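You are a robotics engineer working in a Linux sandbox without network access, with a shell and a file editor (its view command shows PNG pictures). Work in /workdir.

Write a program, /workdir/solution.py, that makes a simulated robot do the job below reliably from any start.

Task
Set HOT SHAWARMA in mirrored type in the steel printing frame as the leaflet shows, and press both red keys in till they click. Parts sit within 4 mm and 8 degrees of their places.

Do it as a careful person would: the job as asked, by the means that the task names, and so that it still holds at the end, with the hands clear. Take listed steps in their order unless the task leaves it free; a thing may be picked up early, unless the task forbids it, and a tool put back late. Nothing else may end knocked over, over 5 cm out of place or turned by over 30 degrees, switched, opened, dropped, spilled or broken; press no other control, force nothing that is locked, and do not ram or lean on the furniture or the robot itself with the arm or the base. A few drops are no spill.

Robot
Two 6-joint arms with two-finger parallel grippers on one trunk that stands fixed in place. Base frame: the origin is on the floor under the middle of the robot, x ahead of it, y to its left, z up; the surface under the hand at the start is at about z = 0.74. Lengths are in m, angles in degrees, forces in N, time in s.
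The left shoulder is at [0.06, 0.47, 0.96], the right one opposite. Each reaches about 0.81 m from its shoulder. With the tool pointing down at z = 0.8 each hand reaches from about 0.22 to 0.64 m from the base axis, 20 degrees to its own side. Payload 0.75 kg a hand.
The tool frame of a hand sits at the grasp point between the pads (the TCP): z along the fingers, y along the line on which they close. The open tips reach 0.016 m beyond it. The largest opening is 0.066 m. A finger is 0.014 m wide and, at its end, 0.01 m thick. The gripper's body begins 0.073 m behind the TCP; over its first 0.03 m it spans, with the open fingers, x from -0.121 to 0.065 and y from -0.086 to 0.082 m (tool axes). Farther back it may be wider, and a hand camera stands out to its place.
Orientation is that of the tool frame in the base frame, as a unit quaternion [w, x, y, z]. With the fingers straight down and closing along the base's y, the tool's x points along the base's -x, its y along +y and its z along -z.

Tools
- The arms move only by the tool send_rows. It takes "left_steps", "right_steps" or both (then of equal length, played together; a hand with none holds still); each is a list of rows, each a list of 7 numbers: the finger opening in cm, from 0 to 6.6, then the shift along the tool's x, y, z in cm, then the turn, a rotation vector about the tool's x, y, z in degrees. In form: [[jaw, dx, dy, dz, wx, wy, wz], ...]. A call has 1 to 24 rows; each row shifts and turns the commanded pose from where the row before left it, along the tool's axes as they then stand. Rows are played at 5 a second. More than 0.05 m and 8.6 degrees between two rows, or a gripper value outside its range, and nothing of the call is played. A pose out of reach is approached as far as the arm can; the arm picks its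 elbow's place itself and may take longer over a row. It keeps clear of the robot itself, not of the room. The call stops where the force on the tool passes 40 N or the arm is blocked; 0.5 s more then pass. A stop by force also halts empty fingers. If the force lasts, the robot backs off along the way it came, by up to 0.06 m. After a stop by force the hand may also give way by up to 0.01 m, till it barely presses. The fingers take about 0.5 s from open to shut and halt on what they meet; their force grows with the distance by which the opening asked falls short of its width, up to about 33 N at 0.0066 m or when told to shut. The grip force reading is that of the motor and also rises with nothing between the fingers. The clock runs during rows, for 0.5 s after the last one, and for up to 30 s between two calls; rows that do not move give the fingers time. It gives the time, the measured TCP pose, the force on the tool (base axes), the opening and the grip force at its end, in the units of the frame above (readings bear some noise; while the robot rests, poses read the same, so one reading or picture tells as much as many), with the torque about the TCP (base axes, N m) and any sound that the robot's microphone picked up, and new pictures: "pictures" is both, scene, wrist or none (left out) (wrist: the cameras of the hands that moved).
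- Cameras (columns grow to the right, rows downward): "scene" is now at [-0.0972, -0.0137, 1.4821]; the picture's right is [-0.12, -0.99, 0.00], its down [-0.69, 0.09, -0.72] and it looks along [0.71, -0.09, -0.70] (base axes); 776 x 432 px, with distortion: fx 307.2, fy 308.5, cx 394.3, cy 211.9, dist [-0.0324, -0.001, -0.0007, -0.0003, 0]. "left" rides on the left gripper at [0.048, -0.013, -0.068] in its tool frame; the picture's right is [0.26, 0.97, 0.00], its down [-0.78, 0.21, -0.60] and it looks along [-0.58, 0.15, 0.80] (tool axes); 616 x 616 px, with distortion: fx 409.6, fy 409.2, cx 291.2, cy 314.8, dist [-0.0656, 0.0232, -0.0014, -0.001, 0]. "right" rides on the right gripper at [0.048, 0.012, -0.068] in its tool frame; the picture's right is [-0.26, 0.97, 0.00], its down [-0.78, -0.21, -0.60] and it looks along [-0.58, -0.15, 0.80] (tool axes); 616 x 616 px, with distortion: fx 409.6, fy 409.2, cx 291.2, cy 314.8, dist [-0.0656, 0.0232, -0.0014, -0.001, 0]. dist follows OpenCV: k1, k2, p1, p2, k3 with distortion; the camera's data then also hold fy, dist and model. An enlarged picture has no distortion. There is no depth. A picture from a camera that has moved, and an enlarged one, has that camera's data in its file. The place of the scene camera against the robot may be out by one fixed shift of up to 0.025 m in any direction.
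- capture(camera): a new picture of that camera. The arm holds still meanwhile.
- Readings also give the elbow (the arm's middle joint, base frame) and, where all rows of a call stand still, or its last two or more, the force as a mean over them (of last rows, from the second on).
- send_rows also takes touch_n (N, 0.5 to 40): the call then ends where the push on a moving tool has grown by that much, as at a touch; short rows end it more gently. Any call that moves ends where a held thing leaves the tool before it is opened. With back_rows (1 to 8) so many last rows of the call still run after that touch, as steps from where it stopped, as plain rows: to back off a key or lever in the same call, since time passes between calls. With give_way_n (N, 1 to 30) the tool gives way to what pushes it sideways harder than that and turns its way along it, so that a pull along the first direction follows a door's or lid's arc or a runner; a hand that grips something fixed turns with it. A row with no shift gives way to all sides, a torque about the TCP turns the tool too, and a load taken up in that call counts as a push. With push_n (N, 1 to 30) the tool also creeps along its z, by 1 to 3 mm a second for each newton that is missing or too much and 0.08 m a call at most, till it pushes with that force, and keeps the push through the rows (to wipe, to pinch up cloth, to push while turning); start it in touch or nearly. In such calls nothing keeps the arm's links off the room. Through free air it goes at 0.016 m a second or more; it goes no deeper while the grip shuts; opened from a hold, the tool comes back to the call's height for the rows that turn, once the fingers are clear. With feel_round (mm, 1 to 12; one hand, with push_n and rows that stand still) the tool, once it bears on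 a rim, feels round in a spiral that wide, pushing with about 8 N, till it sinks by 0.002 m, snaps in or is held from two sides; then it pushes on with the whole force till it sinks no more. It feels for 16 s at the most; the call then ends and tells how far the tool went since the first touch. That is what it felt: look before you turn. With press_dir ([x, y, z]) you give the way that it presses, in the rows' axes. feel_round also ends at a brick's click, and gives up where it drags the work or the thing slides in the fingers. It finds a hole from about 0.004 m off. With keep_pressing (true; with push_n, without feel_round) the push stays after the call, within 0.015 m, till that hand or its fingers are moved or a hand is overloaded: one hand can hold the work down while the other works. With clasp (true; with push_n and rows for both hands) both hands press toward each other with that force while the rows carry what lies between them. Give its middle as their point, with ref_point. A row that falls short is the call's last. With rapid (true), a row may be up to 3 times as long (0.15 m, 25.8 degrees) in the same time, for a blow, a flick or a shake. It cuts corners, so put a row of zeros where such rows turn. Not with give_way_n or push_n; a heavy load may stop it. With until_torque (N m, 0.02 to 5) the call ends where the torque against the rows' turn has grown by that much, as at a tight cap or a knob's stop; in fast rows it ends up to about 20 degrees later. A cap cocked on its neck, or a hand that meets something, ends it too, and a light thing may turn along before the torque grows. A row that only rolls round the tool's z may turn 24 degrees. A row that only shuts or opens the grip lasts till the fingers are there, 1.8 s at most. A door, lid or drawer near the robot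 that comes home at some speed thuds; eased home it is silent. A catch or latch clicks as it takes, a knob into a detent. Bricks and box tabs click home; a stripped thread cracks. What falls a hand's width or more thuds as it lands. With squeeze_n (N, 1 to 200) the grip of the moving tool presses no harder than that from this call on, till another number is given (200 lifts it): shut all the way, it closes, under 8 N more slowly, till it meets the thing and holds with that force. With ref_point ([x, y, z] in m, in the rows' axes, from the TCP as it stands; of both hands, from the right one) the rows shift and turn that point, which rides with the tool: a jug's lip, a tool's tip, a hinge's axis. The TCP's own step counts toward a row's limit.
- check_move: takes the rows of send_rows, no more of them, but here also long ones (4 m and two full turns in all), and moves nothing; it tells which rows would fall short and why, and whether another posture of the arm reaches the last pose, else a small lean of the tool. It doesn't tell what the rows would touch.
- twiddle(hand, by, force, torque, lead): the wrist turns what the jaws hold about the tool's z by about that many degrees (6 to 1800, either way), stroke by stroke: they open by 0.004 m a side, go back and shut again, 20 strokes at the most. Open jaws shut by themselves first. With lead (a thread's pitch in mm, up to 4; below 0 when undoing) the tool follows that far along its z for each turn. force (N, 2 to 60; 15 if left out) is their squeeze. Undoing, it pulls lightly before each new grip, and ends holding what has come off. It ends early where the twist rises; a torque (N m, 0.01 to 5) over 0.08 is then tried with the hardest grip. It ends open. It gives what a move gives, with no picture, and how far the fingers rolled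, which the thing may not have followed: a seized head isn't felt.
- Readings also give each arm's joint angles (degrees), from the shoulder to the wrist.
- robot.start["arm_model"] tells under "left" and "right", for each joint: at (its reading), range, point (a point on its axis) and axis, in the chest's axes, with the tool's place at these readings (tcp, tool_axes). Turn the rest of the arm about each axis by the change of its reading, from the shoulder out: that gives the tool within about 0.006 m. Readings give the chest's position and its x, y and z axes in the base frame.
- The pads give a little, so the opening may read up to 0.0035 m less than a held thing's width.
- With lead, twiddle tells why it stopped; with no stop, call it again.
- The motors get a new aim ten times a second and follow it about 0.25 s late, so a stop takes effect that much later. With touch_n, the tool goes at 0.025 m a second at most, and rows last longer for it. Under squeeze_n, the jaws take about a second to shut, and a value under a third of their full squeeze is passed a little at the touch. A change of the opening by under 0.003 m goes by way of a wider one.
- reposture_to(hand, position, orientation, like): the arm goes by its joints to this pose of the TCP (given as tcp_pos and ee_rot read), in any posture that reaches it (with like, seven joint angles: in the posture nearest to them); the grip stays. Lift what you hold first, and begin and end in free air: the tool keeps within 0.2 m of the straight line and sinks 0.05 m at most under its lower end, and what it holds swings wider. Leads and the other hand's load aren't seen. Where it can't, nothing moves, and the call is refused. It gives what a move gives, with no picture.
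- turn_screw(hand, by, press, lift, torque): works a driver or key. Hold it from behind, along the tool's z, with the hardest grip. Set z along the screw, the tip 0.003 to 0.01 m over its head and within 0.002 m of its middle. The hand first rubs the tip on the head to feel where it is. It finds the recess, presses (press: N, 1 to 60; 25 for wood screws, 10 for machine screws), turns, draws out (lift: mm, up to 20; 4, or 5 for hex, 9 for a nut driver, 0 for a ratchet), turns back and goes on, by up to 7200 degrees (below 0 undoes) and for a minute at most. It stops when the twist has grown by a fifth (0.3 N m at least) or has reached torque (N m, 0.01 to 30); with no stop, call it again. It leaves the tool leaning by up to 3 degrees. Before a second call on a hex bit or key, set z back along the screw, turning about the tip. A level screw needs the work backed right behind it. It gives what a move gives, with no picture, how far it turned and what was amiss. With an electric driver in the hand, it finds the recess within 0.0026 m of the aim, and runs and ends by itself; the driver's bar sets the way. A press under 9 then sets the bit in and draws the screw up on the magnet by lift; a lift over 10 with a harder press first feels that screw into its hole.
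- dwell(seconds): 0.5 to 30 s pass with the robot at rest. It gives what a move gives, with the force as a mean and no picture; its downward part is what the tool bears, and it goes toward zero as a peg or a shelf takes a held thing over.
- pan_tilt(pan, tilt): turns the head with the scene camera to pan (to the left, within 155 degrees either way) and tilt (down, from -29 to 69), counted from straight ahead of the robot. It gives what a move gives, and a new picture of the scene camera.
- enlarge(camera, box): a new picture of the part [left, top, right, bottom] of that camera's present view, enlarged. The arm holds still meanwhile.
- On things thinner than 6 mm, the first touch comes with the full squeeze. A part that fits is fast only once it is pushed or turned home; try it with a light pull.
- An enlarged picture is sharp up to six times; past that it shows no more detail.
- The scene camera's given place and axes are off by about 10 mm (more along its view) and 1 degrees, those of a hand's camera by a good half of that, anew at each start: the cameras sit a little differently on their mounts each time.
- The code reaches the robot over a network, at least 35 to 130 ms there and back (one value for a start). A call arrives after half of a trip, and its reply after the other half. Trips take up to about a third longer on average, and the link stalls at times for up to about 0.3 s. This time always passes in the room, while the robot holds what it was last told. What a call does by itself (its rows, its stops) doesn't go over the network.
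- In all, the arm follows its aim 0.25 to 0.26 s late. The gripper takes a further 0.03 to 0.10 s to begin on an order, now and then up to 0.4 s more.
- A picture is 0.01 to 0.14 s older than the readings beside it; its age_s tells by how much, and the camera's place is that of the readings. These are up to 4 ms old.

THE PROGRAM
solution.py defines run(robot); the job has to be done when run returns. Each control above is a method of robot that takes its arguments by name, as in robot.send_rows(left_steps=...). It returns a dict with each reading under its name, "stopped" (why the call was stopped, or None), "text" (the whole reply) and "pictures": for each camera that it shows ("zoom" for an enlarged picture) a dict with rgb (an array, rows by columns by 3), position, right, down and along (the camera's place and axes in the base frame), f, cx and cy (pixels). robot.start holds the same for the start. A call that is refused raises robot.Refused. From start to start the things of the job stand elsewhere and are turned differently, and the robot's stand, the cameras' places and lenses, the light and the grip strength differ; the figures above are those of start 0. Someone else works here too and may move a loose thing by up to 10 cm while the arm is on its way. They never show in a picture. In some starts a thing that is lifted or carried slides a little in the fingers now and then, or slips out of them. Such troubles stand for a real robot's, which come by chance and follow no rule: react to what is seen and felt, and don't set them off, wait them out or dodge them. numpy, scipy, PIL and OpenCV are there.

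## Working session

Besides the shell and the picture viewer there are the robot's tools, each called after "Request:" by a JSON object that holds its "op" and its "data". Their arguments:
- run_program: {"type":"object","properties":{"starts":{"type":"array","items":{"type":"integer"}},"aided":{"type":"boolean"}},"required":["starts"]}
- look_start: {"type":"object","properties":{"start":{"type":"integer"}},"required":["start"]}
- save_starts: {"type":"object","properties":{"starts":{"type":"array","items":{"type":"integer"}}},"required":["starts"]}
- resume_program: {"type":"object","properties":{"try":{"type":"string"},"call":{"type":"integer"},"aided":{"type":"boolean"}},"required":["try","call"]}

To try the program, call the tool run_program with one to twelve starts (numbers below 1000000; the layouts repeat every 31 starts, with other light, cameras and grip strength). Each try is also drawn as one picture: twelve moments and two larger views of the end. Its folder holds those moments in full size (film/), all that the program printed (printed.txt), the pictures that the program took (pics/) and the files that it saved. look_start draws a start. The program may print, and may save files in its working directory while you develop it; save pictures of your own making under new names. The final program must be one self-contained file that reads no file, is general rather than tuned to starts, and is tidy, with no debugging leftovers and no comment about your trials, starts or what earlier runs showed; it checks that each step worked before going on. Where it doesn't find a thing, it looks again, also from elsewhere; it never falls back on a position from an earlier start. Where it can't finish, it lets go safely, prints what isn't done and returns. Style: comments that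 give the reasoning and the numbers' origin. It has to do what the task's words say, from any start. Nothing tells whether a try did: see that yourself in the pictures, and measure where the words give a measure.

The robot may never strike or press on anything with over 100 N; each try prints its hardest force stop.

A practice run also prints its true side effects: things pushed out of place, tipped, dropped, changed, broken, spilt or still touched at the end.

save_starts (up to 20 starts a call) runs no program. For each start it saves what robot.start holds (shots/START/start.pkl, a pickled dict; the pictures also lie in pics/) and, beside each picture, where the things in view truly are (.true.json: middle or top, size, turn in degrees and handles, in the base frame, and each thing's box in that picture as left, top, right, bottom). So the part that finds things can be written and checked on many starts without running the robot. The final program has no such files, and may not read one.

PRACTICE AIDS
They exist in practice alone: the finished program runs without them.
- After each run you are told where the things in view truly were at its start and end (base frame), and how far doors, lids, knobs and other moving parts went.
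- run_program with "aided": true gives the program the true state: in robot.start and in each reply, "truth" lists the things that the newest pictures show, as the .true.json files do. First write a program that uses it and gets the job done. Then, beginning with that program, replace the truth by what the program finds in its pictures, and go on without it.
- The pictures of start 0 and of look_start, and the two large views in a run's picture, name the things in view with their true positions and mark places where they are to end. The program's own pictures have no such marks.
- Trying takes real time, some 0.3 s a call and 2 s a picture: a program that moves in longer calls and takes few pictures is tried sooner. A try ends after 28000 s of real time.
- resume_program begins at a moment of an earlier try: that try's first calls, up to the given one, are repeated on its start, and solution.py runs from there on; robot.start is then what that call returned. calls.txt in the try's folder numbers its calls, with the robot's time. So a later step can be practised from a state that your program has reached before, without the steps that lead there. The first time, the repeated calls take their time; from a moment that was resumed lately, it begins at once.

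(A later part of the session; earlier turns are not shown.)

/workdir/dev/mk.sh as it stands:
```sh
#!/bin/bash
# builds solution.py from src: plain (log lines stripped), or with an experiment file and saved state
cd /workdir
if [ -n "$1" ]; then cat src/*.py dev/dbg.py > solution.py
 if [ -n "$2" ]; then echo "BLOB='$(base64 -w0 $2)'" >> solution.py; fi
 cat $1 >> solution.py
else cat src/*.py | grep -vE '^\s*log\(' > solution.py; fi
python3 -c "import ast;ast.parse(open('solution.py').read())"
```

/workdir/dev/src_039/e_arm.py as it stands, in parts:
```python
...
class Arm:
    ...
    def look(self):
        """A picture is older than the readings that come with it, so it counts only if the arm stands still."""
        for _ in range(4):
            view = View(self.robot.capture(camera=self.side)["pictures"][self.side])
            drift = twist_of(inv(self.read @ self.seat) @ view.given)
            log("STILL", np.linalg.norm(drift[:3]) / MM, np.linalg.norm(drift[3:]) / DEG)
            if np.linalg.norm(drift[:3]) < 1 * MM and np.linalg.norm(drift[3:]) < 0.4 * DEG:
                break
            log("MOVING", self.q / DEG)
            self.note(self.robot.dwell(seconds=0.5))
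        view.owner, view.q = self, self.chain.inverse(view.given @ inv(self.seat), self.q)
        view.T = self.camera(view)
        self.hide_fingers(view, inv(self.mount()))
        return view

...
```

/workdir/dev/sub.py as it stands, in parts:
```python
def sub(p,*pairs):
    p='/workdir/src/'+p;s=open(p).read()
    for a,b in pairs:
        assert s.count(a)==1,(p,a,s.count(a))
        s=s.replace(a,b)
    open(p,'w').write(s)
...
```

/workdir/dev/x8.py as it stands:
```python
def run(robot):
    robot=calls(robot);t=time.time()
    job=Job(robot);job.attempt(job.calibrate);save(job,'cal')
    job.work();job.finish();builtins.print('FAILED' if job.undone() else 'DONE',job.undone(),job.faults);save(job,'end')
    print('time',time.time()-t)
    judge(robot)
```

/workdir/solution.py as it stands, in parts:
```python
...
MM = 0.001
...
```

```bash
cd /workdir && dev/mk.sh dev/x8.py && cat dev/dbg.py | head -120
```

```text
import pickle,time,re
np.set_printoptions(suppress=True,linewidth=200,precision=1)
U=np.r_[[MM]*3,[DEG]*3]
PICS=[0];TRACE=[]
def _draw(im,view,name,T,col):
    E=(model(name) if isinstance(name,str) else name)(inv(T)[:3,3]);Q=apply(T,E[:,:3]);u=view.project(Q[Q[:,2]>.015]);u=u[view.inside(u)]
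    for x in u: im[int(round(x[1])),int(round(x[0]))]=col
import builtins,io
def print(*a,**k):
    k.pop('flush',0)
    with open('log.txt','a') as f: builtins.print(*a,**k,file=f)
def log(tag,*a):
    out=[]
    if tag=='+': TRACE.append(a[0]);return
    if tag=='steps': a=(*TRACE,*a);TRACE.clear()
    if tag=='stray':
        PICS[0]+=1;ims=[]
        pickle.dump((a[2],a[3],[(t.name,t.T) for t in a[4]],np.packbits(a[5].solid),[(cv2.imencode('.png',v.rgb)[1],v.T,v.f,v.centre,v.dist,np.packbits(v.hidden)) for v in a[0]]),open('s%03d.pkl'%PICS[0],'wb'))
        for v in a[0]:
            im=v.rgb.copy()
            if a[1]: _draw(im,v,a[1].name,inv(v.T)@a[1].T,(0,255,255))
            ims.append(cv2.copyMakeBorder(im,0,776-im.shape[0],0,776-im.shape[1],0)[:616])
        cv2.imwrite('s%03d.jpg'%PICS[0],np.hstack([ims[0]]+[i[:,:616] for i in ims[1:]])[...,::-1],[1,92]);print('stray #%d'%PICS[0],bool(a[1]));return
    if a and isinstance(a[0],View):
        v=a[0]
        if not hasattr(v,'n'): PICS[0]+=1;v.n=PICS[0];v.im=v.rgb.copy()
        out.append('#%d'%v.n)
        if len(a)>=5:
            name,T,fit,T0=a[1:5];_draw(v.im,v,name,inv(v.T)@T,(0,255,255));name=name if isinstance(name,str) else name.__closure__[1].cell_contents if hasattr(name,'__closure__') else 'f';pickle.dump((tag,name,T,T0,fit.share,v.T,v.given,np.packbits(v.hidden),v.n),open('fits.pkl','ab'))
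            out+=[name,'%.2f/%d'%(fit.share,fit.count),twist_of(inv(T0)@T)/U];a=a[5:]
        else: a=a[1:]
        cv2.imwrite('v%03d.jpg'%v.n,v.im[...,::-1],[1,92])
    for x in a:
        if isinstance(x,dict):
            m=[l for l in x['text'].split('\n') if re.search('sound|heard|click|thud|short',l,re.I)]
            if m: out.append(m)
        elif x is not None: out.append('%.1f'%x if isinstance(x,float) else x)
    if tag or out: print(tag,*out,flush=True)
def calls(robot):
    class W:
        n=0
        def __getattr__(s,k):
            x=getattr(robot,k)
            if k in('start','Refused'): return x
            def f(**kw):
                W.n+=1;return x(**kw)
            return f
    return W()
def save(job,name):
    r=job.robot
    for o in (job,job.head,*job.arms): o.robot=None
    w=job.head.whole;job.head.whole=None
    def enc(o): return o
    d=dict(arms=[(a.errors,a.seat,a.lead,a.q,a.opening,a.width,a.chain.__dict__) for a in job.arms],head=job.head.errors,things=[(t.name,t.T) for t in job.things],frame=job.frame.T,solid=np.packbits(job.space.solid),tall=np.packbits(job.space.tall),parts=[p.part for p in job.places],busy=job.busy and job.busy.side,whole=dict(rgb=w.rgb[:,:,:]*0+100,f=w.f[0],fy=w.f[1],cx=w.centre[0],cy=w.centre[1],dist=w.dist,right=w.given[:3,0],down=w.given[:3,1],along=w.given[:3,2],position=w.given[:3,3]))
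    import zlib
    open(name+'.st','wb').write(zlib.compress(pickle.dumps(d)))
    job.head.whole=w
    for o in (job,job.head,*job.arms): o.robot=r
    print('saved',name,'call',type(r).n)
def restore(robot,blob):
    import zlib,base64
    d=pickle.loads(zlib.decompress(base64.b64decode(blob)))
    job=Job.__new__(Job);job.robot=robot;job.arms=[]
    for side,(e,seat,lead,q,o,w,ch) in zip(('right','left'),d['arms']):
        a=Arm.__new__(Arm);a.robot,a.side,a.errors,a.seat,a.lead,a.q,a.opening,a.width=robot,side,e,seat,lead,q,o,w
        a.clicks=0;a.chain=Chain.__new__(Chain);a.chain.__dict__.update(dict(lengths=np.array([.3062,.3]),lowest=8.78*DEG));a.chain.__dict__.update(ch);job.arms.append(a)
    job.head=Head.__new__(Head);job.head.robot=robot;job.head.errors=d['head'];job.head.whole=View(d['whole'])
    job.places=leaflet()
    for p,x in zip(job.places,d['parts']): p.part=x
    job.things=[Thing(*t) for t in d['things']];job.frame=Thing('frame',d['frame']);job.space=Space()
    for k in('solid','tall'):
        x=getattr(job.space,k);x[:]=np.unpackbits(d[k])[:x.size].reshape(x.shape)
    job.calibrated=job.checked=True;job.quorum=6;job.spares=[];job.slipped=False;job.tried=[];job.doubted=[];job.faults=[];job.held=None;job.busy=next((a for a in job.arms if a.side==d['busy']),None)
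    return job

def tname(n):
    if n.startswith('letter'): return n.split()[1].upper()
    return {'steel printing frame':'frame','yellow spacing bar':'bar','spit picture block':'spit','red locking key':'key'}.get(n)
def judge(robot):
    r=robot.capture(camera='scene');t=r.get('truth')
    if not t: return
    t=t['things'] if isinstance(t,dict) else t
    P=[(tname(x['name']),shift(*x['centre'])@spin(z=x['yaw']*DEG)) for x in t]
    F=next(T for n,T in P if n=='frame')@shift(z=-.009);out=[]
    for p in leaflet():
        c=[inv(p.T)@inv(F)@T for n,T in P if n==p.name]
        if not c: out.append(p.name+' unseen');continue
        T=min(c,key=lambda T:np.linalg.norm(T[:2,3]));d=T[:3,3]/MM-(0,0,{'bar':6,'key':10}.get(p.name,12));a=wrap(yaw_of(T),np.pi if p.name in SAME_BOTH_WAYS else 2*np.pi)/DEG
        if abs(d).max()>2 or abs(a)>3: out.append('%s %s %.0f'%(p.name,d.round(1),a))
    print('JUDGE',out)
```

Request:
{"op": "run_program", "data": {"starts": [29,1052,1030,1049,1108,1004], "aided": true}}

```text
start 29: the program ran to its end; ended at 915 s after 630 calls; force stops 0; side effects: none; picture: runs/047_start29/film.png
truly, at the start (base frame, m): steel printing frame middle [0.345, -0.009, 0.749], turned -79.0 degrees; yellow spacing bar middle [0.366, -0.169, 0.746], turned 12.0 degrees; spit picture block middle [0.577, 0.13, 0.752], turned -128.0 degrees; letter h block middle [0.624, 0.22, 0.752], turned 76.0 degrees; letter o block middle [0.471, 0.268, 0.752], turned 53.0 degrees; letter t block middle [0.585, -0.038, 0.752], turned 28.0 degrees; spit picture block middle [0.433, 0.17, 0.752], turned -94.0 degrees; letter s block middle [0.47, -0.109, 0.752], turned -42.0 degrees; letter h block middle [0.7, -0.249, 0.752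], turned -5.0 degrees; letter a block middle [0.519, -0.136, 0.752], turned 10.0 degrees; letter w block middle [0.584, -0.235, 0.752], turned -85.0 degrees; letter a block middle [0.451, -0.038, 0.752], turned 33.0 degrees; letter r block middle [0.311, -0.244, 0.752], turned 99.0 degrees; letter m block middle [0.489, 0.089, 0.752], turned 76.0 degrees; letter a block middle [0.332, 0.249, 0.752], turned 168.0 degrees; red locking key middle [0.383, 0.262, 0.75], turned 106.0 degrees
truly, at the end (base frame, m): steel printing frame middle [0.345, -0.009, 0.749], turned -79.0 degrees; yellow spacing bar middle [0.346, -0.01, 0.752], turned 101.0 degrees; spit picture block middle [0.36, 0.04, 0.758], turned -79.0 degrees; letter h block middle [0.373, -0.029, 0.758], turned 101.0 degrees; letter o block middle [0.369, -0.011, 0.758], turned -79.0 degrees; letter t block middle [0.366, 0.006, 0.758], turned -79.0 degrees; spit picture block middle [0.38, -0.065, 0.758], turned 101.0 degrees; letter s block middle [0.338, -0.093, 0.758], turned 101.0 degrees; letter h block middle [0.334, -0.077, 0.758], turned 101.0 degrees; letter a block middle [0.33, -0.058, 0.758], turned -79.0 degrees; letter w block middle [0.326, -0.035, 0.758], turned -79.0 degrees; letter a block middle [0.321, -0.012, 0.758], turned -79.0 degrees; letter r block middle [0.318, 0.006, 0.758], turned -79.0 degrees; letter m block middle [0.314, 0.026, 0.758], turned -79.0 degrees; letter a block middle [0.31, 0.048, 0.758], turned -79.0 degrees; red locking key middle [0.307, 0.067, 0.756], turned -79.0 degrees
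DONE [] []

start 1052: the program ran to its end; ended at 781 s after 547 calls; force stops 0; side effects: none; picture: runs/047_start1052/film.png
truly, at the start (base frame, m): steel printing frame middle [0.345, -0.009, 0.749], turned -79.0 degrees; yellow spacing bar middle [0.366, -0.169, 0.746], turned 12.0 degrees; spit picture block middle [0.577, 0.13, 0.752], turned -128.0 degrees; letter h block middle [0.624, 0.22, 0.752], turned 76.0 degrees; letter o block middle [0.471, 0.268, 0.752], turned 53.0 degrees; letter t block middle [0.585, -0.038, 0.752], turned 28.0 degrees; spit picture block middle [0.432, 0.17, 0.752], turned -94.0 degrees; letter s block middle [0.47, -0.109, 0.752], turned -42.0 degrees; letter h block middle [0.7, -0.249, 0.752], turned -5.0 degrees; letter a block middle [0.519, -0.135, 0.752], turned 10.0 degrees; letter w block middle [0.584, -0.235, 0.752], turned -85.0 degrees; letter a block middle [0.451, -0.038, 0.752], turned 33.0 degrees; letter r block middle [0.311, -0.244, 0.752], turned 99.0 degrees; letter m block middle [0.489, 0.089, 0.752], turned 76.0 degrees; letter a block middle [0.332, 0.25, 0.752], turned 168.0 degrees; red locking key middle [0.383, 0.262, 0.75], turned 106.0 degrees
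truly, at the end (base frame, m): steel printing frame middle [0.345, -0.009, 0.749], turned -79.0 degrees; yellow spacing bar middle [0.346, -0.01, 0.752], turned 101.0 degrees; spit picture block middle [0.36, 0.04, 0.758], turned -79.0 degrees; letter h block middle [0.373, -0.029, 0.758], turned -79.0 degrees; letter o block middle [0.37, -0.011, 0.758], turned -79.0 degrees; letter t block middle [0.366, 0.006, 0.758], turned -79.0 degrees; spit picture block middle [0.38, -0.065, 0.758], turned 101.0 degrees; letter s block middle [0.338, -0.093, 0.758], turned 101.0 degrees; letter h block middle [0.334, -0.077, 0.758], turned 101.0 degrees; letter a block middle [0.331, -0.058, 0.758], turned -79.0 degrees; letter w block middle [0.326, -0.035, 0.758], turned -79.0 degrees; letter a block middle [0.31, 0.048, 0.758], turned -79.0 degrees; letter r block middle [0.318, 0.006, 0.758], turned -79.0 degrees; letter m block middle [0.315, 0.026, 0.758], turned -79.0 degrees; letter a block middle [0.322, -0.012, 0.758], turned -79.0 degrees; red locking key middle [0.307, 0.067, 0.756], turned -79.0 degrees
DONE [] []

start 1030: the program ran to its end; ended at 743 s after 516 calls; force stops 0; side effects: none; picture: runs/047_start1030/film.png
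truly, at the start (base frame, m): steel printing frame middle [0.292, -0.034, 0.749], turned -102.0 degrees; yellow spacing bar middle [0.361, -0.177, 0.746], turned 1.0 degrees; spit picture block middle [0.41, 0.007, 0.752], turned -176.0 degrees; letter h block middle [0.433, -0.29, 0.752], turned 110.0 degrees; letter o block middle [0.445, 0.169, 0.752], turned -5.0 degrees; letter t block middle [0.545, -0.121, 0.752], turned 98.0 degrees; spit picture block middle [0.486, -0.03, 0.752], turned -28.0 degrees; letter s block middle [0.376, -0.252, 0.752], turned 35.0 degrees; letter h block middle [0.522, -0.237, 0.752], turned -134.0 degrees; letter a block middle [0.524, 0.04, 0.752], turned -158.0 degrees; letter w block middle [0.408, -0.109, 0.752], turned -22.0 degrees; letter a block middle [0.279, -0.246, 0.752], turned -140.0 degrees; letter r block middle [0.601, -0.136, 0.752], turned -17.0 degrees; letter m block middle [0.584, 0.021, 0.752], turned -46.0 degrees; letter a block middle [0.279, 0.122, 0.752], turned 131.0 degrees; red locking key middle [0.37, 0.174, 0.75], turned -126.0 degrees
truly, at the end (base frame, m): steel printing frame middle [0.292, -0.034, 0.749], turned -103.0 degrees; yellow spacing bar middle [0.292, -0.034, 0.752], turned 78.0 degrees; spit picture block middle [0.302, -0.099, 0.758], turned 77.0 degrees; letter h block middle [0.31, -0.063, 0.758], turned -103.0 degrees; letter o block middle [0.314, -0.045, 0.758], turned -103.0 degrees; letter t block middle [0.317, -0.028, 0.758], turned -103.0 degrees; spit picture block middle [0.325, 0.006, 0.758], turned -103.0 degrees; letter s block middle [0.252, -0.108, 0.758], turned 77.0 degrees; letter h block middle [0.256, -0.091, 0.758], turned -103.0 degrees; letter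 a block middle [0.283, 0.033, 0.758], turned -103.0 degrees; letter w block middle [0.265, -0.05, 0.758], turned -103.0 degrees; letter a block middle [0.26, -0.073, 0.758], turned -103.0 degrees; letter r block middle [0.274, -0.009, 0.758], turned -103.0 degrees; letter m block middle [0.278, 0.011, 0.758], turned -103.0 degrees; letter a block middle [0.27, -0.027, 0.758], turned -103.0 degrees; red locking key middle [0.333, 0.041, 0.756], turned -103.0 degrees
DONE [] []

start 1049: the program ran to its end; ended at 702 s after 529 calls; force stops 0; side effects: none; picture: runs/047_start1049/film.png
truly, at the start (base frame, m): steel printing frame middle [0.291, -0.011, 0.749], turned -80.0 degrees; yellow spacing bar middle [0.352, -0.214, 0.746], turned 10.0 degrees; spit picture block middle [0.437, 0.029, 0.752], turned -166.0 degrees; letter h block middle [0.502, -0.21, 0.752], turned 22.0 degrees; letter o block middle [0.406, -0.151, 0.752], turned 55.0 degrees; letter t block middle [0.578, -0.017, 0.752], turned 5.0 degrees; spit picture block middle [0.538, -0.079, 0.752], turned 129.0 degrees; letter s block middle [0.337, 0.144, 0.752], turned -142.0 degrees; letter h block middle [0.393, -0.074, 0.752], turned -29.0 degrees; letter a block middle [0.268, 0.134, 0.752], turned -29.0 degrees; letter w block middle [0.504, 0.113, 0.752], turned 72.0 degrees; letter a block middle [0.326, -0.285, 0.752], turned -64.0 degrees; letter r block middle [0.575, 0.069, 0.752], turned 110.0 degrees; letter m block middle [0.606, -0.122, 0.752], turned -110.0 degrees; letter a block middle [0.499, 0.029, 0.752], turned 167.0 degrees; red locking key middle [0.546, 0.247, 0.75], turned -37.0 degrees
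truly, at the end (base frame, m): steel printing frame middle [0.291, -0.011, 0.749], turned -80.0 degrees; yellow spacing bar middle [0.292, -0.012, 0.752], turned 100.0 degrees; spit picture block middle [0.326, -0.067, 0.758], turned 100.0 degrees; letter h block middle [0.28, -0.078, 0.758], turned 100.0 degrees; letter o block middle [0.316, -0.013, 0.758], turned 100.0 degrees; letter t block middle [0.312, 0.004, 0.758], turned -80.0 degrees; spit picture block middle [0.306, 0.038, 0.758], turned -80.0 degrees; letter s block middle [0.283, -0.095, 0.758], turned 100.0 degrees; letter h block middle [0.319, -0.031, 0.758], turned -80.0 degrees; letter a block middle [0.268, -0.013, 0.758], turned -80.0 degrees; letter w block middle [0.273, -0.036, 0.758], turned -80.0 degrees; letter a block middle [0.277, -0.06, 0.758], turned -80.0 degrees; letter r block middle [0.265, 0.005, 0.758], turned -80.0 degrees; letter m block middle [0.261, 0.025, 0.758], turned -80.0 degrees; letter a block middle [0.257, 0.047, 0.758], turned -80.0 degrees; red locking key middle [0.3, 0.074, 0.756], turned -81.0 degrees
DONE [] []

start 1108: the program ran to its end; ended at 824 s after 623 calls; force stops 0; side effects: none; picture: runs/047_start1108/film.png
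truly, at the start (base frame, m): steel printing frame middle [0.328, -0.024, 0.749], turned -86.0 degrees; yellow spacing bar middle [0.385, -0.22, 0.746], turned 2.0 degrees; spit picture block middle [0.446, 0.203, 0.752], turned 142.0 degrees; letter h block middle [0.469, -0.041, 0.752], turned -125.0 degrees; letter o block middle [0.681, -0.116, 0.752], turned 163.0 degrees; letter t block middle [0.423, -0.088, 0.752], turned -105.0 degrees; spit picture block middle [0.516, 0.086, 0.752], turned 157.0 degrees; letter s block middle [0.617, 0.095, 0.752], turned -58.0 degrees; letter h block middle [0.612, -0.287, 0.752], turned 16.0 degrees; letter a block middle [0.566, -0.011, 0.752], turned 169.0 degrees; letter w block middle [0.383, -0.283, 0.752], turned -95.0 degrees; letter a block middle [0.552, -0.245, 0.752], turned 106.0 degrees; letter r block middle [0.477, -0.086, 0.752], turned -101.0 degrees; letter m block middle [0.638, 0.027, 0.752], turned 91.0 degrees; letter a block middle [0.432, 0.011, 0.752], turned 53.0 degrees; red locking key middle [0.379, 0.204, 0.75], turned 8.0 degrees
truly, at the end (base frame, m): steel printing frame middle [0.328, -0.024, 0.749], turned -86.0 degrees; yellow spacing bar middle [0.329, -0.025, 0.752], turned 94.0 degrees; spit picture block middle [0.349, 0.023, 0.758], turned -86.0 degrees; letter h block middle [0.309, -0.09, 0.758], turned -86.0 degrees; letter o block middle [0.352, -0.029, 0.758], turned 94.0 degrees; letter t block middle [0.351, -0.012, 0.758], turned -86.0 degrees; spit picture block middle [0.356, -0.084, 0.758], turned 94.0 degrees; letter s block middle [0.311, -0.107, 0.758], turned -86.0 degrees; letter h block middle [0.353, -0.047, 0.758], turned 94.0 degrees; letter a block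 middle [0.301, 0.037, 0.758], turned -86.0 degrees; letter w block middle [0.306, -0.047, 0.758], turned -86.0 degrees; letter a block middle [0.308, -0.071, 0.758], turned -86.0 degrees; letter r block middle [0.304, -0.006, 0.758], turned -86.0 degrees; letter m block middle [0.302, 0.015, 0.758], turned -86.0 degrees; letter a block middle [0.304, -0.024, 0.758], turned -86.0 degrees; red locking key middle [0.346, 0.059, 0.756], turned -86.0 degrees
DONE [] []

start 1004: the program ran to its end; ended at 734 s after 533 calls; force stops 0; side effects: none; picture: runs/047_start1004/film.png
truly, at the start (base frame, m): steel printing frame middle [0.346, 0.037, 0.749], turned 113.0 degrees; yellow spacing bar middle [0.398, -0.158, 0.746], turned -20.0 degrees; spit picture block middle [0.545, -0.212, 0.752], turned 79.0 degrees; letter h block middle [0.604, -0.242, 0.752], turned -167.0 degrees; letter o block middle [0.463, 0.24, 0.752], turned -48.0 degrees; letter t block middle [0.533, -0.081, 0.752], turned -126.0 degrees; spit picture block middle [0.387, 0.209, 0.752], turned -40.0 degrees; letter s block middle [0.454, -0.24, 0.752], turned 110.0 degrees; letter h block middle [0.6, 0.171, 0.752], turned -40.0 degrees; letter a block middle [0.574, 0.075, 0.752], turned 112.0 degrees; letter w block middle [0.628, -0.176, 0.752], turned 106.0 degrees; letter a block middle [0.604, -0.082, 0.752], turned 9.0 degrees; letter r block middle [0.469, 0.129, 0.752], turned 107.0 degrees; letter m block middle [0.378, 0.273, 0.752], turned -89.0 degrees; letter a block middle [0.525, 0.13, 0.752], turned 98.0 degrees; red locking key middle [0.232, 0.258, 0.75], turned -138.0 degrees
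truly, at the end (base frame, m): steel printing frame middle [0.346, 0.038, 0.749], turned 113.0 degrees; yellow spacing bar middle [0.345, 0.038, 0.752], turned 113.0 degrees; spit picture block middle [0.342, -0.014, 0.758], turned 113.0 degrees; letter h block middle [0.342, 0.105, 0.758], turned -67.0 degrees; letter o block middle [0.322, 0.034, 0.758], turned -67.0 degrees; letter t block middle [0.328, 0.018, 0.758], turned 113.0 degrees; spit picture block middle [0.3, 0.085, 0.758], turned -67.0 degrees; letter s block middle [0.336, 0.121, 0.758], turned 113.0 degrees; letter h block middle [0.314, 0.051, 0.758], turned -67.0 degrees; letter a block middle [0.391, -0.012, 0.758], turned 113.0 degrees; letter w block middle [0.358, 0.066, 0.758], turned 113.0 degrees; letter a block middle [0.368, 0.045, 0.758], turned 113.0 degrees; letter r block middle [0.375, 0.028, 0.758], turned 113.0 degrees; letter m block middle [0.383, 0.009, 0.758], turned 113.0 degrees; letter a block middle [0.35, 0.088, 0.758], turned 113.0 degrees; red locking key middle [0.399, -0.029, 0.756], turned -68.0 degrees
DONE [] []
```

```bash
cd /workdir; for d in runs/047_*; do echo == $d; grep -E "JUDGE|TROUBLE|Trouble|STOP|MOVING|fetch|nudge|vacate|agree|time" $d/log.txt | cut -c1-170; done; ls runs | tail -20
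```

```text
== runs/047_start1004
agree [2, 1, 1, 3, 4, 2, 1, 1]
agree [5, 3, 1, 3, 3, 1, 2, 2]
MOVING [ 56.5  53.9  54.1   3.8  81.5 -56.7]
Trouble: the fingers do not get down beside the A
TROUBLE [569.   82.2 763.2]
time 683.5686736106873
JUDGE ['key [ -2.6 -46.2  -0. ] -1', 'key [-2.6  1.  -0. ] -1']
== runs/047_start1030
MOVING [41.5 33.5 81.9  0.1 64.9 -0.2]
agree [1, 0, 1, 1, 2, 1, 2, 1]
agree [1, 1, 0, 3, 2, 2, 2, 1]
MOVING [ 44.   28.4 102.7  -0.2  48.5  44.5]
Trouble: the key does not stand as it seemed to
TROUBLE [568.1 110.4 804.4]
Trouble: a key does not click
TROUBLE [285.7  55.5 809.5]
MOVING [ 61.9  34.1  87.   -0.6  57.9 140. ]
time 690.4320738315582
JUDGE ['key [-2.5 -0.5  0. ] 0', 'key [-2.5 46.7  0. ] 0']
== runs/047_start1049
agree [1, 1, 1, 4, 2, 2, 1, 2]
MOVING [ 39.7  59.7  35.9   1.4  59.1 -31.2]
MOVING [  42.3   23.9   98.3    0.4   56.9 -113.6]
MOVING [  42.3   23.9   98.4    0.3   56.9 -113.7]
MOVING [  42.3   23.9   98.4    0.3   56.9 -113.7]
MOVING [  42.3   23.8   98.4    0.3   57.  -113.7]
MOVING [  45.    59.8   32.     1.    82.7 -141.9]
MOVING [  45.    60.    31.6    1.    83.  -142. ]
MOVING [  45.    60.    31.6    1.    83.  -142. ]
MOVING [  45.    60.1   31.5    1.    83.  -142. ]
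agree [2, 6, 1, 1, 2, 2, 3, 1]
MOVING [ 60.3  51.8  59.8   9.2  78.7 -44.7]
MOVING [ 62.4  55.3  49.9   4.   66.5 -19.1]
MOVING [ 62.4  55.3  49.9   4.   66.6 -19.1]
MOVING [  50.3   42.4   74.6   -0.2   61.6 -101.7]
MOVING [ 67.6  55.7  49.7   2.4  65.2 -12.8]
MOVING [30.9 38.1 82.7 -1.1 53.   7.9]
MOVING [ 26.9  56.   51.4  20.   54.  -52.9]
MOVING [  48.    56.2   48.6   -8.9   63.2 -141.8]
MOVING [  48.    56.3   48.3   -8.9   63.3 -141.9]
MOVING [  48.    56.3   48.3   -8.9   63.3 -141.9]
MOVING [  48.    56.3   48.3   -8.9   63.4 -141.9]
MOVING [ 38.   39.7  79.8   1.8  54.7 -22.4]
MOVING [ 58.4  31.6  91.3   0.7  57.5 -21.1]
time 663.990926027298
JUDGE ['key [-2.3  0.   0. ] -1', 'key [-2.3 47.2  0. ] -1']
== runs/047_start1052
agree [0, 0, 0, 1, 4, 3, 2, 1]
agree [0, 1, 0, 1, 0, 1, 11, 1]
Trouble: the spit does not stand as it seemed to
TROUBLE [433.1 161.7 809.5]
MOVING [ 45.8  42.8  69.5 -15.8  82.2 131.1]
MOVING [28.5 39.5 79.7 -6.8 61.6 87.8]
MOVING [ 60.4  46.7  67.4 -11.3  59.  -18.8]
MOVING [  28.8   50.6   58.4   -0.6   71.1 -123.4]
MOVING [ 60.4  46.4  66.8  -1.9  73.1 -22.1]
time 729.5824790000916
JUDGE ['key [ -2.1 -46.4   0. ] 0', 'key [-2.1  0.8  0. ] 0']
== runs/047_start1108
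MOVING [  14.7   55.9   39.    -1.8   82.9 -112.3]
MOVING [  14.6   55.9   39.    -1.8   83.  -112.4]
MOVING [ 38.7  55.2  41.2  -1.7  82.2 133. ]
MOVING [ 38.7  55.4  40.7  -1.7  82.6 133.2]
MOVING [ 38.7  55.4  40.7  -1.7  82.6 133.2]
MOVING [ 38.7  55.4  40.7  -1.7  82.6 133.2]
agree [1, 1, 0, 1, 2, 1, 1, 1]
MOVING [  46.6   58.6   35.     0.5   82.4 -144.9]
MOVING [  46.6   58.6   35.     0.5   82.3 -145. ]
MOVING [  46.6   58.6   35.     0.5   82.3 -145. ]
MOVING [  46.6   58.7   35.     0.5   82.3 -145. ]
agree [2, 1, 1, 2, 2, 4, 11, 1]
MOVING [ 65.6  41.3  80.8 -19.7  52.5 -17.8]
MOVING [ 62.   42.   76.9 -13.7  54.2 -25.9]
MOVING [ 63.3  45.   70.9 -12.8  57.3 -25.9]
MOVING [ 25.2  46.7  66.3  -1.3  65.2 100. ]
MOVING [ 25.2  46.7  66.2  -1.3  65.3 100.1]
MOVING [ 59.2  34.1  89.9  -1.9  53.4 -34.8]
MOVING [ 59.1  34.   89.9  -1.9  53.4 -34.8]
MOVING [ 31.3  19.7 116.   -1.7  42.6 -53.4]
MOVING [ 31.3  19.7 116.1  -1.7  42.6 -53.5]
MOVING [ 31.3  19.7 116.1  -1.7  42.6 -53.5]
MOVING [ 31.3  19.6 116.1  -1.7  42.5 -53.5]
MOVING [ 57.4  43.4  74.    7.6  68.6 -40.9]
MOVING [ 61.3  55.6  51.7   1.7  87.3 145.2]
nudge M 9.5
MOVING [ 35.9  65.1  39.6   6.6  32.2 -11.8]
MOVING [ 57.4  45.3  70.3  10.1  70.9 -35.6]
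MOVING [ 49.9  54.3  58.3  24.8  46.2 -55.7]
MOVING [  48.3   53.5   52.8   -0.1   75.2 -134.7]
MOVING [ 54.9  38.   79.   -0.4  64.4 -34.1]
MOVING [ 54.9  38.3  78.6  -0.4  64.6 -34.1]
MOVING [ 59.6  34.6  85.6   0.   61.1 -29.4]
time 758.2116470336914
JUDGE ['key [-1.7 47.3  0. ] 0']
== runs/047_start29
MOVING [ 17.6  49.   56.7   0.4  48.9 -33.5]
MOVING [  17.3   58.6   34.9   -1.    86.1 -114.1]
MOVING [  17.3   58.6   34.9   -1.1   86.1 -114.3]
MOVING [  17.3   58.6   34.8   -1.1   86.1 -114.3]
MOVING [  17.3   58.6   34.8   -1.1   86.1 -114.3]
MOVING [  38.6   60.    30.8   -0.1   82.8 -143.3]
MOVING [  38.6   60.    30.8   -0.1   82.8 -143.4]
MOVING [  38.6   60.    30.8   -0.1   82.8 -143.4]
MOVING [  38.6   60.    30.7   -0.1   82.8 -143.4]
agree [1, 1, 0, 1, 3, 1, 3, 1]
agree [1, 2, 2, 2, 0, 2, 14, 1]
MOVING [  33.2   57.2   36.5   -0.5   86.1 -114.7]
MOVING [ 34.9  61.3  29.2  -0.5  89.4 111.1]
MOVING [ 42.   -5.7 127.5  -0.4  48.   -2.3]
MOVING [  38.8   49.8   51.6   -0.9   78.2 -114.2]
MOVING [  37.4   47.6   55.4   -0.6   76.9 -114.4]
MOVING [ 60.   46.7  67.6 -11.   58.7 -19. ]
MOVING [ 54.3  23.6 110.1  -0.5  47.2  78.2]
time 809.3146431446075
JUDGE ['key [ -2.1 -46.4   0. ] 0', 'key [-2.1  0.8  0. ] 0']
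036_start79
036_start80
037_start48
038_start110
038_start49
038_start79
038_start80
039_start24
039_start25
039_start26
039_start27
039_start28
039_start29
039_start30
047_start1004
047_start1030
047_start1049
047_start1052
047_start1108
047_start29
```

View /workdir/runs/047_start29/film.png

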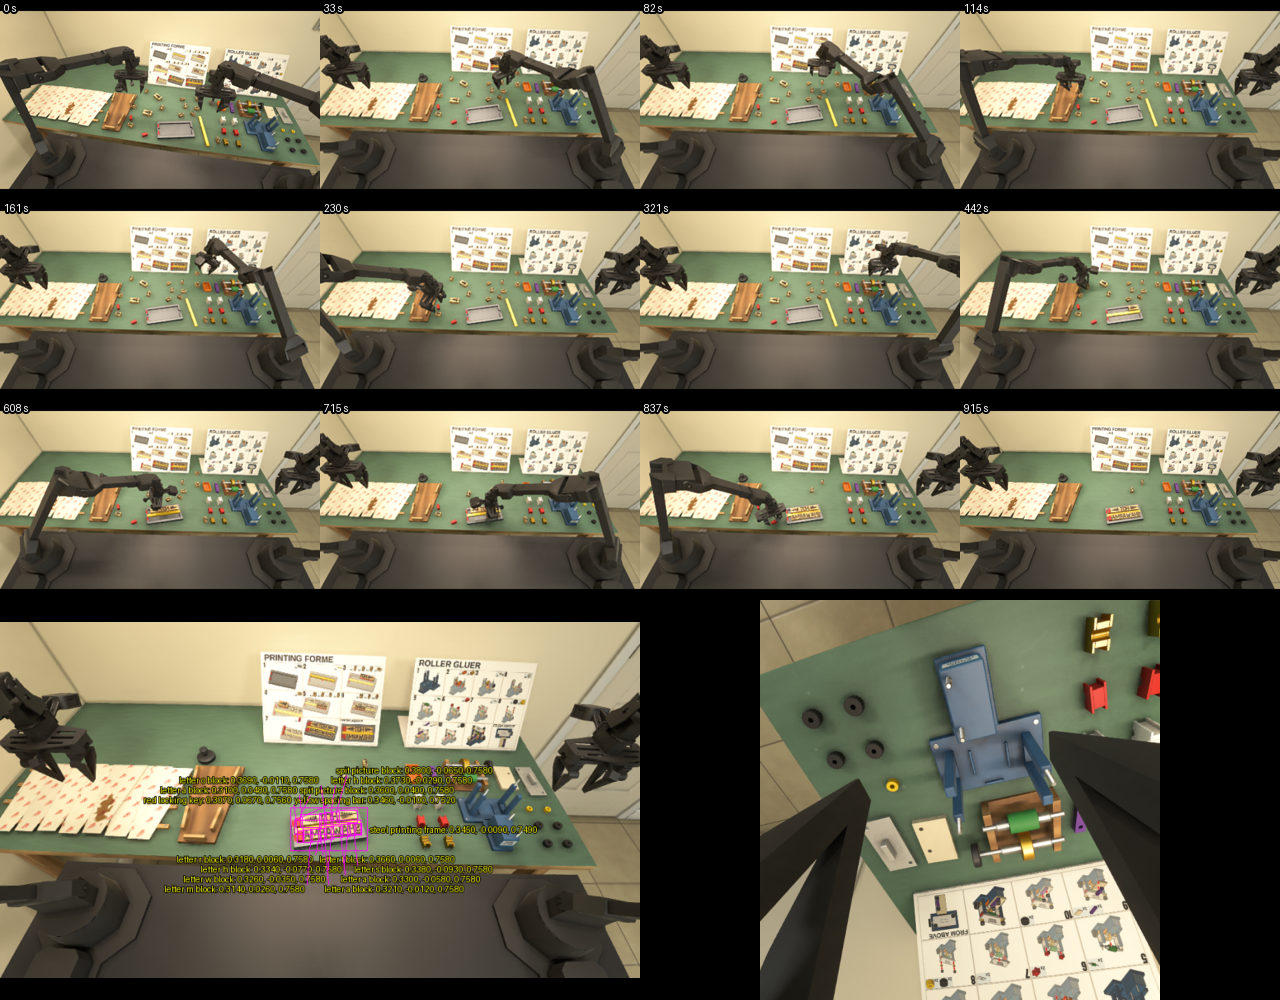

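```bash
cd /workdir && grep -B1 -A3 "MOVING" runs/047_start1108/log.txt | cut -c1-150 | head -120; grep -B8 -A6 "does not click" runs/047_start1030/log.txt | cut -c1-200
```

```text
STILL 1.2 0.2
MOVING [  14.7   55.9   39.    -1.8   82.9 -112.3]
STILL 1.2 0.2
MOVING [  14.6   55.9   39.    -1.8   83.  -112.4]
STILL 1.0 0.1
STILL 0.4 0.1
STILL 1.2 0.2
MOVING [ 38.7  55.2  41.2  -1.7  82.2 133. ]
STILL 1.0 0.2
MOVING [ 38.7  55.4  40.7  -1.7  82.6 133.2]
STILL 1.0 0.2
MOVING [ 38.7  55.4  40.7  -1.7  82.6 133.2]
STILL 1.0 0.2
MOVING [ 38.7  55.4  40.7  -1.7  82.6 133.2]
STILL 0.4 0.3
STILL 0.7 0.2
agree [1, 1, 0, 1, 2, 1, 1, 1]
--
STILL 1.0 0.2
MOVING [  46.6   58.6   35.     0.5   82.4 -144.9]
STILL 1.0 0.1
MOVING [  46.6   58.6   35.     0.5   82.3 -145. ]
STILL 1.1 0.1
MOVING [  46.6   58.6   35.     0.5   82.3 -145. ]
STILL 1.0 0.1
MOVING [  46.6   58.7   35.     0.5   82.3 -145. ]
agree [2, 1, 1, 2, 2, 4, 11, 1]
frame #3 f 0.75/308 [-0.1 -1.  -0.6 -0.2 -0.2  1.3]
survey [327.  -26.9 740. ] AAAEHHMNORSTWbkkss
--
STILL 1.2 0.1
MOVING [ 65.6  41.3  80.8 -19.7  52.5 -17.8]
STILL 0.8 0.0
held #6 bar 1.00/54 [ 0.7 -0.  -0.  -0.1 -2.5 -0.5]
frame #6 f 0.80/75 [-0.2 -0.3 -0.4 -0.3  0.   0.1]
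--
STILL 1.1 0.2
MOVING [ 62.   42.   76.9 -13.7  54.2 -25.9]
STILL 0.7 0.1
held #17 O 0.82/139 [ 0.6 -0.2  1.  -0.2  0.2 -0.2]
frame #17 f 0.76/143 [-0.8 -0.1 -0.8 -0.1 -0.6 -0.2]
--
STILL 1.3 0.1
MOVING [ 63.3  45.   70.9 -12.8  57.3 -25.9]
STILL 0.8 0.1
held #20 T 0.95/101 [-1.   0.1  0.7 -0.   0.4  0. ]
frame #20 f 0.65/149 [ 0.1 -0.1 -0.4  0.1 -0.5 -0.2]
--
STILL 1.2 0.1
MOVING [ 25.2  46.7  66.3  -1.3  65.2 100. ]
STILL 1.1 0.1
MOVING [ 25.2  46.7  66.2  -1.3  65.3 100.1]
STILL 0.7 0.1
pick #31 A 0.96/182 [ 0.1 -0.4 -0.1  0.   0.   0.5]
STILL 0.8 0.1
--
STILL 1.0 0.1
MOVING [ 59.2  34.1  89.9  -1.9  53.4 -34.8]
STILL 1.1 0.1
MOVING [ 59.1  34.   89.9  -1.9  53.4 -34.8]
STILL 0.8 0.1
frame #33 f 0.64/246 [ 0.2  0.  -0.4 -0.1  0.1  0.1]
placed #33 A 0.93/75 [ 1.1  0.   0.4  0.1 -0.7 -0.2]
--
STILL 1.2 0.1
MOVING [ 31.3  19.7 116.   -1.7  42.6 -53.4]
STILL 1.1 0.1
MOVING [ 31.3  19.7 116.1  -1.7  42.6 -53.5]
STILL 1.1 0.1
MOVING [ 31.3  19.7 116.1  -1.7  42.6 -53.5]
STILL 1.1 0.1
MOVING [ 31.3  19.6 116.1  -1.7  42.5 -53.5]
pick #34 W 0.97/221 [ 0.3  0.4 -0.2 -0.  -0.1  0. ]
STILL 1.3 0.2
MOVING [ 57.4  43.4  74.    7.6  68.6 -40.9]
STILL 1.0 0.0
held #35 W 0.76/177 [-1.   0.2  1.5  0.1 -0.2  0.2]
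frame #35 f 0.66/209 [ 0.3 -0.4 -0.1  0.  -0.1 -0.1]
--
STILL 1.3 0.2
MOVING [ 61.3  55.6  51.7   1.7  87.3 145.2]
STILL 0.7 0.1
held #39 A 0.81/144 [ 0.   0.  -0.1  0.1  0.3  0.1]
frame #39 f 0.71/86 [ 0.1  0.1  0.7 -0.1 -0.3  0. ]
--
STILL 1.2 0.2
MOVING [ 35.9  65.1  39.6   6.6  32.2 -11.8]
STILL 0.5 0.0
stroke #44 M 0.73/203 [ 0.2 -0.   1.2  0.3  0.3 -0.2]
stroked [ 2.7 -0.6  1.3]
--
STILL 1.0 0.1
MOVING [ 57.4  45.3  70.3  10.1  70.9 -35.6]
STILL 1.0 0.2
held #51 M 0.66/169 [-0.9  0.2  1.2  0.   0.1  0. ]
frame #51 f 0.73/153 [-0.9  1.2  0.5  0.1  0.  -0. ]
--
STILL 1.6 0.3
MOVING [ 49.9  54.3  58.3  24.8  46.2 -55.7]
STILL 0.8 0.1
held #54 A 0.79/134 [-0.3  1.   3.7 -3.6  0.2  0.6]
plan A 0.5 ('left', 0) 0.0 0 0.0 0.0 0.0
STILL 1.3 0.2
MOVING [  48.3   53.5   52.8   -0.1   75.2 -134.7]
STILL 0.9 0.2
pick #55 A 0.94/182 [ 0.2  0.   0.1  0.   0.  -0.1]
STILL 0.8 0.1
--
STILL 1.1 0.2
MOVING [ 54.9  38.   79.   -0.4  64.4 -34.1]
STILL 1.1 0.1
MOVING [ 54.9  38.3  78.6  -0.4  64.6 -34.1]
STILL 0.9 0.1
frame #65 f 0.76/238 [-0.6  0.9 -0.1 -0.1 -0.1  0. ]
press left 0 -1 [ 0.2 -0.   1.9] [-3.7  4.1  2.7] 1
STILL 1.1 0.0
MOVING [ 59.6  34.6  85.6   0.   61.1 -29.4]
STILL 0.8 0.1
frame #66 f 0.86/243 [-0.3 -0.1  0.9 -0.3  0.1 -0.1]
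press left 0 -1 [ 0.3 -1.6  1.4] [0.5 0.5 2.5] 1
press left 0 2 [ 0.8 -0.5  1.8] [0.3 2.  7.5] 1
STILL 0.8 0.1
frame #62 f 0.81/264 [-0.   0.5 -0.   0.  -0.1  0.1]
press left 0 -1 [ 0.8 -0.1  2.9] [-1.4  3.1  3.1] 1
press left 0 2 [ 0.8 -1.2  1.8] [0.4 1.9 9.9] 1
press left 0 5 [ 0.8 -1.9  1.5] [-0.7  3.2 11.3] 1
press left 0 9 [ 0.9 -2.9  1.4] [-4.2  5.3 19.4] 1
press left 0 14 [ 0.9 -3.6  1.2] [-4.3  7.3 23.4] 1
Trouble: a key does not click
TROUBLE [285.7  55.5 809.5]
STILL 0.7 0.1
after trouble #63
frame #64 f 0.68/247 [ 0.  -1.6 -1.1 -0.1  0.1 -2.4]
survey [290.5 -32.7 740. ] EN
frame #65 f 0.72/247 [ 0.1 -0.3 -0.3 -0.1  0.  -0. ]
```

```bash
cd /workdir && grep -n "plan key" runs/047_start1030/log.txt; tail -75 runs/047_start1030/log.txt | grep -v -E "STILL|placed" | cut -c1-260; grep -h "^press" runs/047_*/log.txt runs/03[5-8]_*/log.txt
```

```text
194:plan key 0.9 ('left', 2) -1.0 0 0.0 0.0 0.0
215:plan key 4.2 ('left', 2) -1.0 0 15.0 0.0 1.1
238:plan key 1.4 ('left', 2) -1.0 0 5.0 0.0 0.1
plan key 1.4 ('left', 2) -1.0 0 5.0 0.0 0.1
pick #58 key 1.00/76 [ 0.2  1.4 -1.6  0.  -0.1  0.9]
held #59 key 0.97/39 [-0.  -0.2  2.2 -0.   1.1 -0. ]
frame #59 f 0.85/188 [-0.4 -0.2  0.2 -0.1 -0.  -0.1]
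steps [-7.2 -4.  16.8] [ 1.3 -3.4 16.8] [ 0.8 -3.3 11.3] [ 1.   0.3 11.4] [1.  0.  8.3] [ 1.  -0.5  6.2] -2.3
frame #60 f 0.68/247 [ 0.4  0.1 -0.2 -0.  -0.   0.1]
frame #61 f 0.82/250 [-0.2  0.3 -0.  -0.1 -0.1 -0.1]
press left 0 -1 [ 0.8 -0.2  3. ] [-1.6  3.5  2.4] 0
press left 0 2 [ 0.8 -0.5  1.8] [0.3 2.  7.5] 1
frame #62 f 0.81/264 [-0.   0.5 -0.   0.  -0.1  0.1]
press left 0 -1 [ 0.8 -0.1  2.9] [-1.4  3.1  3.1] 1
press left 0 2 [ 0.8 -1.2  1.8] [0.4 1.9 9.9] 1
press left 0 5 [ 0.8 -1.9  1.5] [-0.7  3.2 11.3] 1
press left 0 9 [ 0.9 -2.9  1.4] [-4.2  5.3 19.4] 1
press left 0 14 [ 0.9 -3.6  1.2] [-4.3  7.3 23.4] 1
Trouble: a key does not click
TROUBLE [285.7  55.5 809.5]
after trouble #63
frame #64 f 0.68/247 [ 0.  -1.6 -1.1 -0.1  0.1 -2.4]
survey [290.5 -32.7 740. ] EN
frame #65 f 0.72/247 [ 0.1 -0.3 -0.3 -0.1  0.  -0. ]
MOVING [ 61.9  34.1  87.   -0.6  57.9 140. ]
frame #66 f 0.84/175 [-0.6  0.4 -1.  -0.1  0.1  0. ]
press left 2 -1 [ 0.4 -0.5  2.5] [ 0.3 -0.2  2.6] 1
press left 2 2 [ 0.5 -0.2  2.4] [-0.9  3.  11. ] 2
frame #67 f 0.70/247 [ 0.6 -0.3 -0.4 -0.1  0.  -0. ]
saved end call 515
time 690.4320738315582
JUDGE ['key [-2.5 -0.5  0. ] 0', 'key [-2.5 46.7  0. ] 0']
press right 0 -1 [1.1 1.2 2.6] [-2.7 -4.   3.7] 0
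press right 0 2 [0.9 0.9 1.6] [-0.2 -2.   6.7] 1
press right 0 -1 [-0.5  1.2  2.7] [-2.3 -4.8  2.3] 1
press right 0 2 [-0.3  1.2  2.5] [-3.2 -3.   3.3] 1
press right 0 5 [-0.1  0.8  1.5] [-2.  -1.8 12.1] 2
press left 0 -1 [ 0.8 -0.2  3. ] [-1.6  3.5  2.4] 0
press left 0 2 [ 0.8 -0.5  1.8] [0.3 2.  7.5] 1
press left 0 -1 [ 0.8 -0.1  2.9] [-1.4  3.1  3.1] 1
press left 0 2 [ 0.8 -1.2  1.8] [0.4 1.9 9.9] 1
press left 0 5 [ 0.8 -1.9  1.5] [-0.7  3.2 11.3] 1
press left 0 9 [ 0.9 -2.9  1.4] [-4.2  5.3 19.4] 1
press left 0 14 [ 0.9 -3.6  1.2] [-4.3  7.3 23.4] 1
press left 2 -1 [ 0.4 -0.5  2.5] [ 0.3 -0.2  2.6] 1
press left 2 2 [ 0.5 -0.2  2.4] [-0.9  3.  11. ] 2
press left 0 -1 [ 0.8 -0.2  2.1] [1.6 0.1 3.3] 0
press left 0 2 [0.4 0.1 1.3] [-2.6  5.2  6.2] 1
press left 0 -1 [ 0.4 -0.1  1.9] [-0.3  0.3  3.7] 1
press left 0 2 [ 0.2 -0.3  0.8] [-3.   5.6  8.2] 2
press left 0 -1 [0.5 0.2 1.2] [-1.3  0.7  2.7] 1
press left 0 -1 [ 0.4 -0.8  2. ] [0.4 0.1 3.4] 1
press left 0 2 [ 0.  -0.7  1. ] [-1.1  2.   7.3] 2
press left 0 -1 [ 0.2 -0.   1.9] [-3.7  4.1  2.7] 1
press left 0 -1 [ 0.3 -1.6  1.4] [0.5 0.5 2.5] 1
press left 0 2 [ 0.2 -0.8  0.5] [-0.5  0.4  9.4] 2
press left 0 -1 [-0.6  0.8  1.9] [-0.5  1.9  3.5] 0
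press left 0 2 [-0.1  0.   1. ] [-3.3  4.6  6.4] 1
press left 0 -1 [ 1.4 -0.5  2.7] [-1.3  1.8  1. ] 1
press left 0 2 [ 1.3 -0.5  1.2] [-3.5  4.2  5.2] 2
press right 2 -1 [-1.1 -0.2  2.4] [-0.4 -0.5  2.8] 0
press right 2 2 [-1.2 -0.1  1.5] [-3.3 -5.1  6.6] 1
press right 2 -1 [0.5 0.2 2.1] [-0.4 -0.7  2. ] 1
press right 2 2 [0.3 0.2 0.8] [-4.1 -5.3  7. ] 2
press right 2 -1 [-0.2  1.1  2.6] [ 0.  -0.3  2.1] 1
press right 2 -1 [ 0.  -0.9  3. ] [ 0.2 -0.3  3.3] 1
press right 2 2 [0.3 2.5 3.1] [-0.9 -3.8  5.7] 1
press right 2 5 [0.5 2.8 2.8] [-1.  -0.6 10.6] 1
press right 2 9 [0.7 3.5 2.6] [-2.1 -3.3 17.6] 1
press right 2 14 [1.  3.7 2.6] [-1.7 -4.9 21.5] 1
press left 0 -1 [-2.  -1.9  3.6] [-1.7  4.4  0.8] 0
press left 0 2 [-2.  -2.   3.6] [-1.6  3.8  7.8] 0
press left 0 5 [-1.9 -1.9  3.6] [-2.7  3.4 10.4] 0
press left 0 9 [-1.8 -2.   3.5] [-3.4  6.9 18.7] 0
press left 0 14 [-1.7 -2.   3.5] [-5.  10.5 22.4] 0
press right 1 -1 [-0.6  0.8  1.3] [-1.6 -1.9  5.8] 2
press right 2 -1 [0.4 0.3 2.5] [-1.  -1.8  4.4] 1
press right 2 -1 [ 1.1 -0.7  2.8] [ 0.1 -0.8  4.1] 1
press right 2 2 [ 1.1 -0.6  1.8] [-0.3 -2.7  7.2] 2
press right 2 -1 [-0.2  0.4  3. ] [-0.2 -0.9  2.8] 0
press right 2 2 [-0.5  0.1  2. ] [-3.7 -5.7  5.6] 1
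press right 2 -1 [ 0.4 -0.2  2.3] [-0.7  0.2  3. ] 1
press right 2 2 [ 0.2 -0.4  1.5] [-1.9 -2.4 10.7] 2
press right 2 -1 [ 0.4 -1.2  2.2] [-0.2 -0.3  1.9] 0
press right 2 2 [ 0.5 -0.6  1.1] [-2.7 -4.2  4. ] 1
press right 2 -1 [-0.7  0.4  1.2] [ 0.8 -1.3  6. ] 2
```

```bash
cd /workdir && export PYTHONPATH=dev:$PYTHONPATH && python3 - <<'E'
from sub import sub
sub('e_arm.py',("np.linalg.norm(drift[:3]) < 1 * MM","np.linalg.norm(drift[:3]) < 1.3 * MM"))
E
dev/mk.sh && awk 'length>120' solution.py; cp -r src dev/src_048; cp solution.py dev/solution_048.py; ls runs/047_start29 runs/047_start29/film; ls runs/047_start29/pics | tail -5; tail -3 runs/047_start29/calls.txt; df -h /workdir | tail -1; du -sh runs
```

```text
runs/047_start29:
cal.st
calls.txt
end.st
film
film.png
fits.pkl
log.txt
pics
printed.txt
s004.jpg
s004.pkl
s005.jpg
s005.pkl
s006.jpg
s006.pkl
s007.jpg
s007.pkl
s008.jpg
s008.pkl
s009.jpg
s009.pkl
s010.jpg
s010.pkl
s011.jpg
s011.pkl
solution.py
v001.jpg
v002.jpg
v003.jpg
v012.jpg
v013.jpg
v014.jpg
v015.jpg
v016.jpg
v017.jpg
v018.jpg
v019.jpg
v020.jpg
v021.jpg
v022.jpg
v023.jpg
v024.jpg
v025.jpg
v026.jpg
v027.jpg
v028.jpg
v029.jpg
v030.jpg
v031.jpg
v032.jpg
v033.jpg
v034.jpg
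v035.jpg
v036.jpg
v037.jpg
v038.jpg
v039.jpg
v040.jpg
v041.jpg
v042.jpg
v043.jpg
v044.jpg
v045.jpg
v046.jpg
v047.jpg
v048.jpg
v049.jpg
v050.jpg
v051.jpg
v052.jpg
v053.jpg
v054.jpg
v055.jpg
v056.jpg
v057.jpg
v058.jpg
v059.jpg
v060.jpg
v061.jpg
v062.jpg
v063.jpg
v064.jpg
v065.jpg
v066.jpg
v067.jpg
v068.jpg
v069.jpg
v070.jpg
v071.jpg

runs/047_start29/film:
00_0s.png
01_33s.png
02_82s.png
03_114s.png
04_161s.png
05_230s.png
06_321s.png
07_442s.png
08_608s.png
09_715s.png
10_837s.png
11_915s.png
671_left.png
681_zoom.json
681_zoom.png
682_scene.json
682_scene.png
628 914.4 s send_rows
629 914.5 s enlarge
630 914.8 s capture
/dev/vda        252G   10G   72G  13% /
7.6G	runs
```

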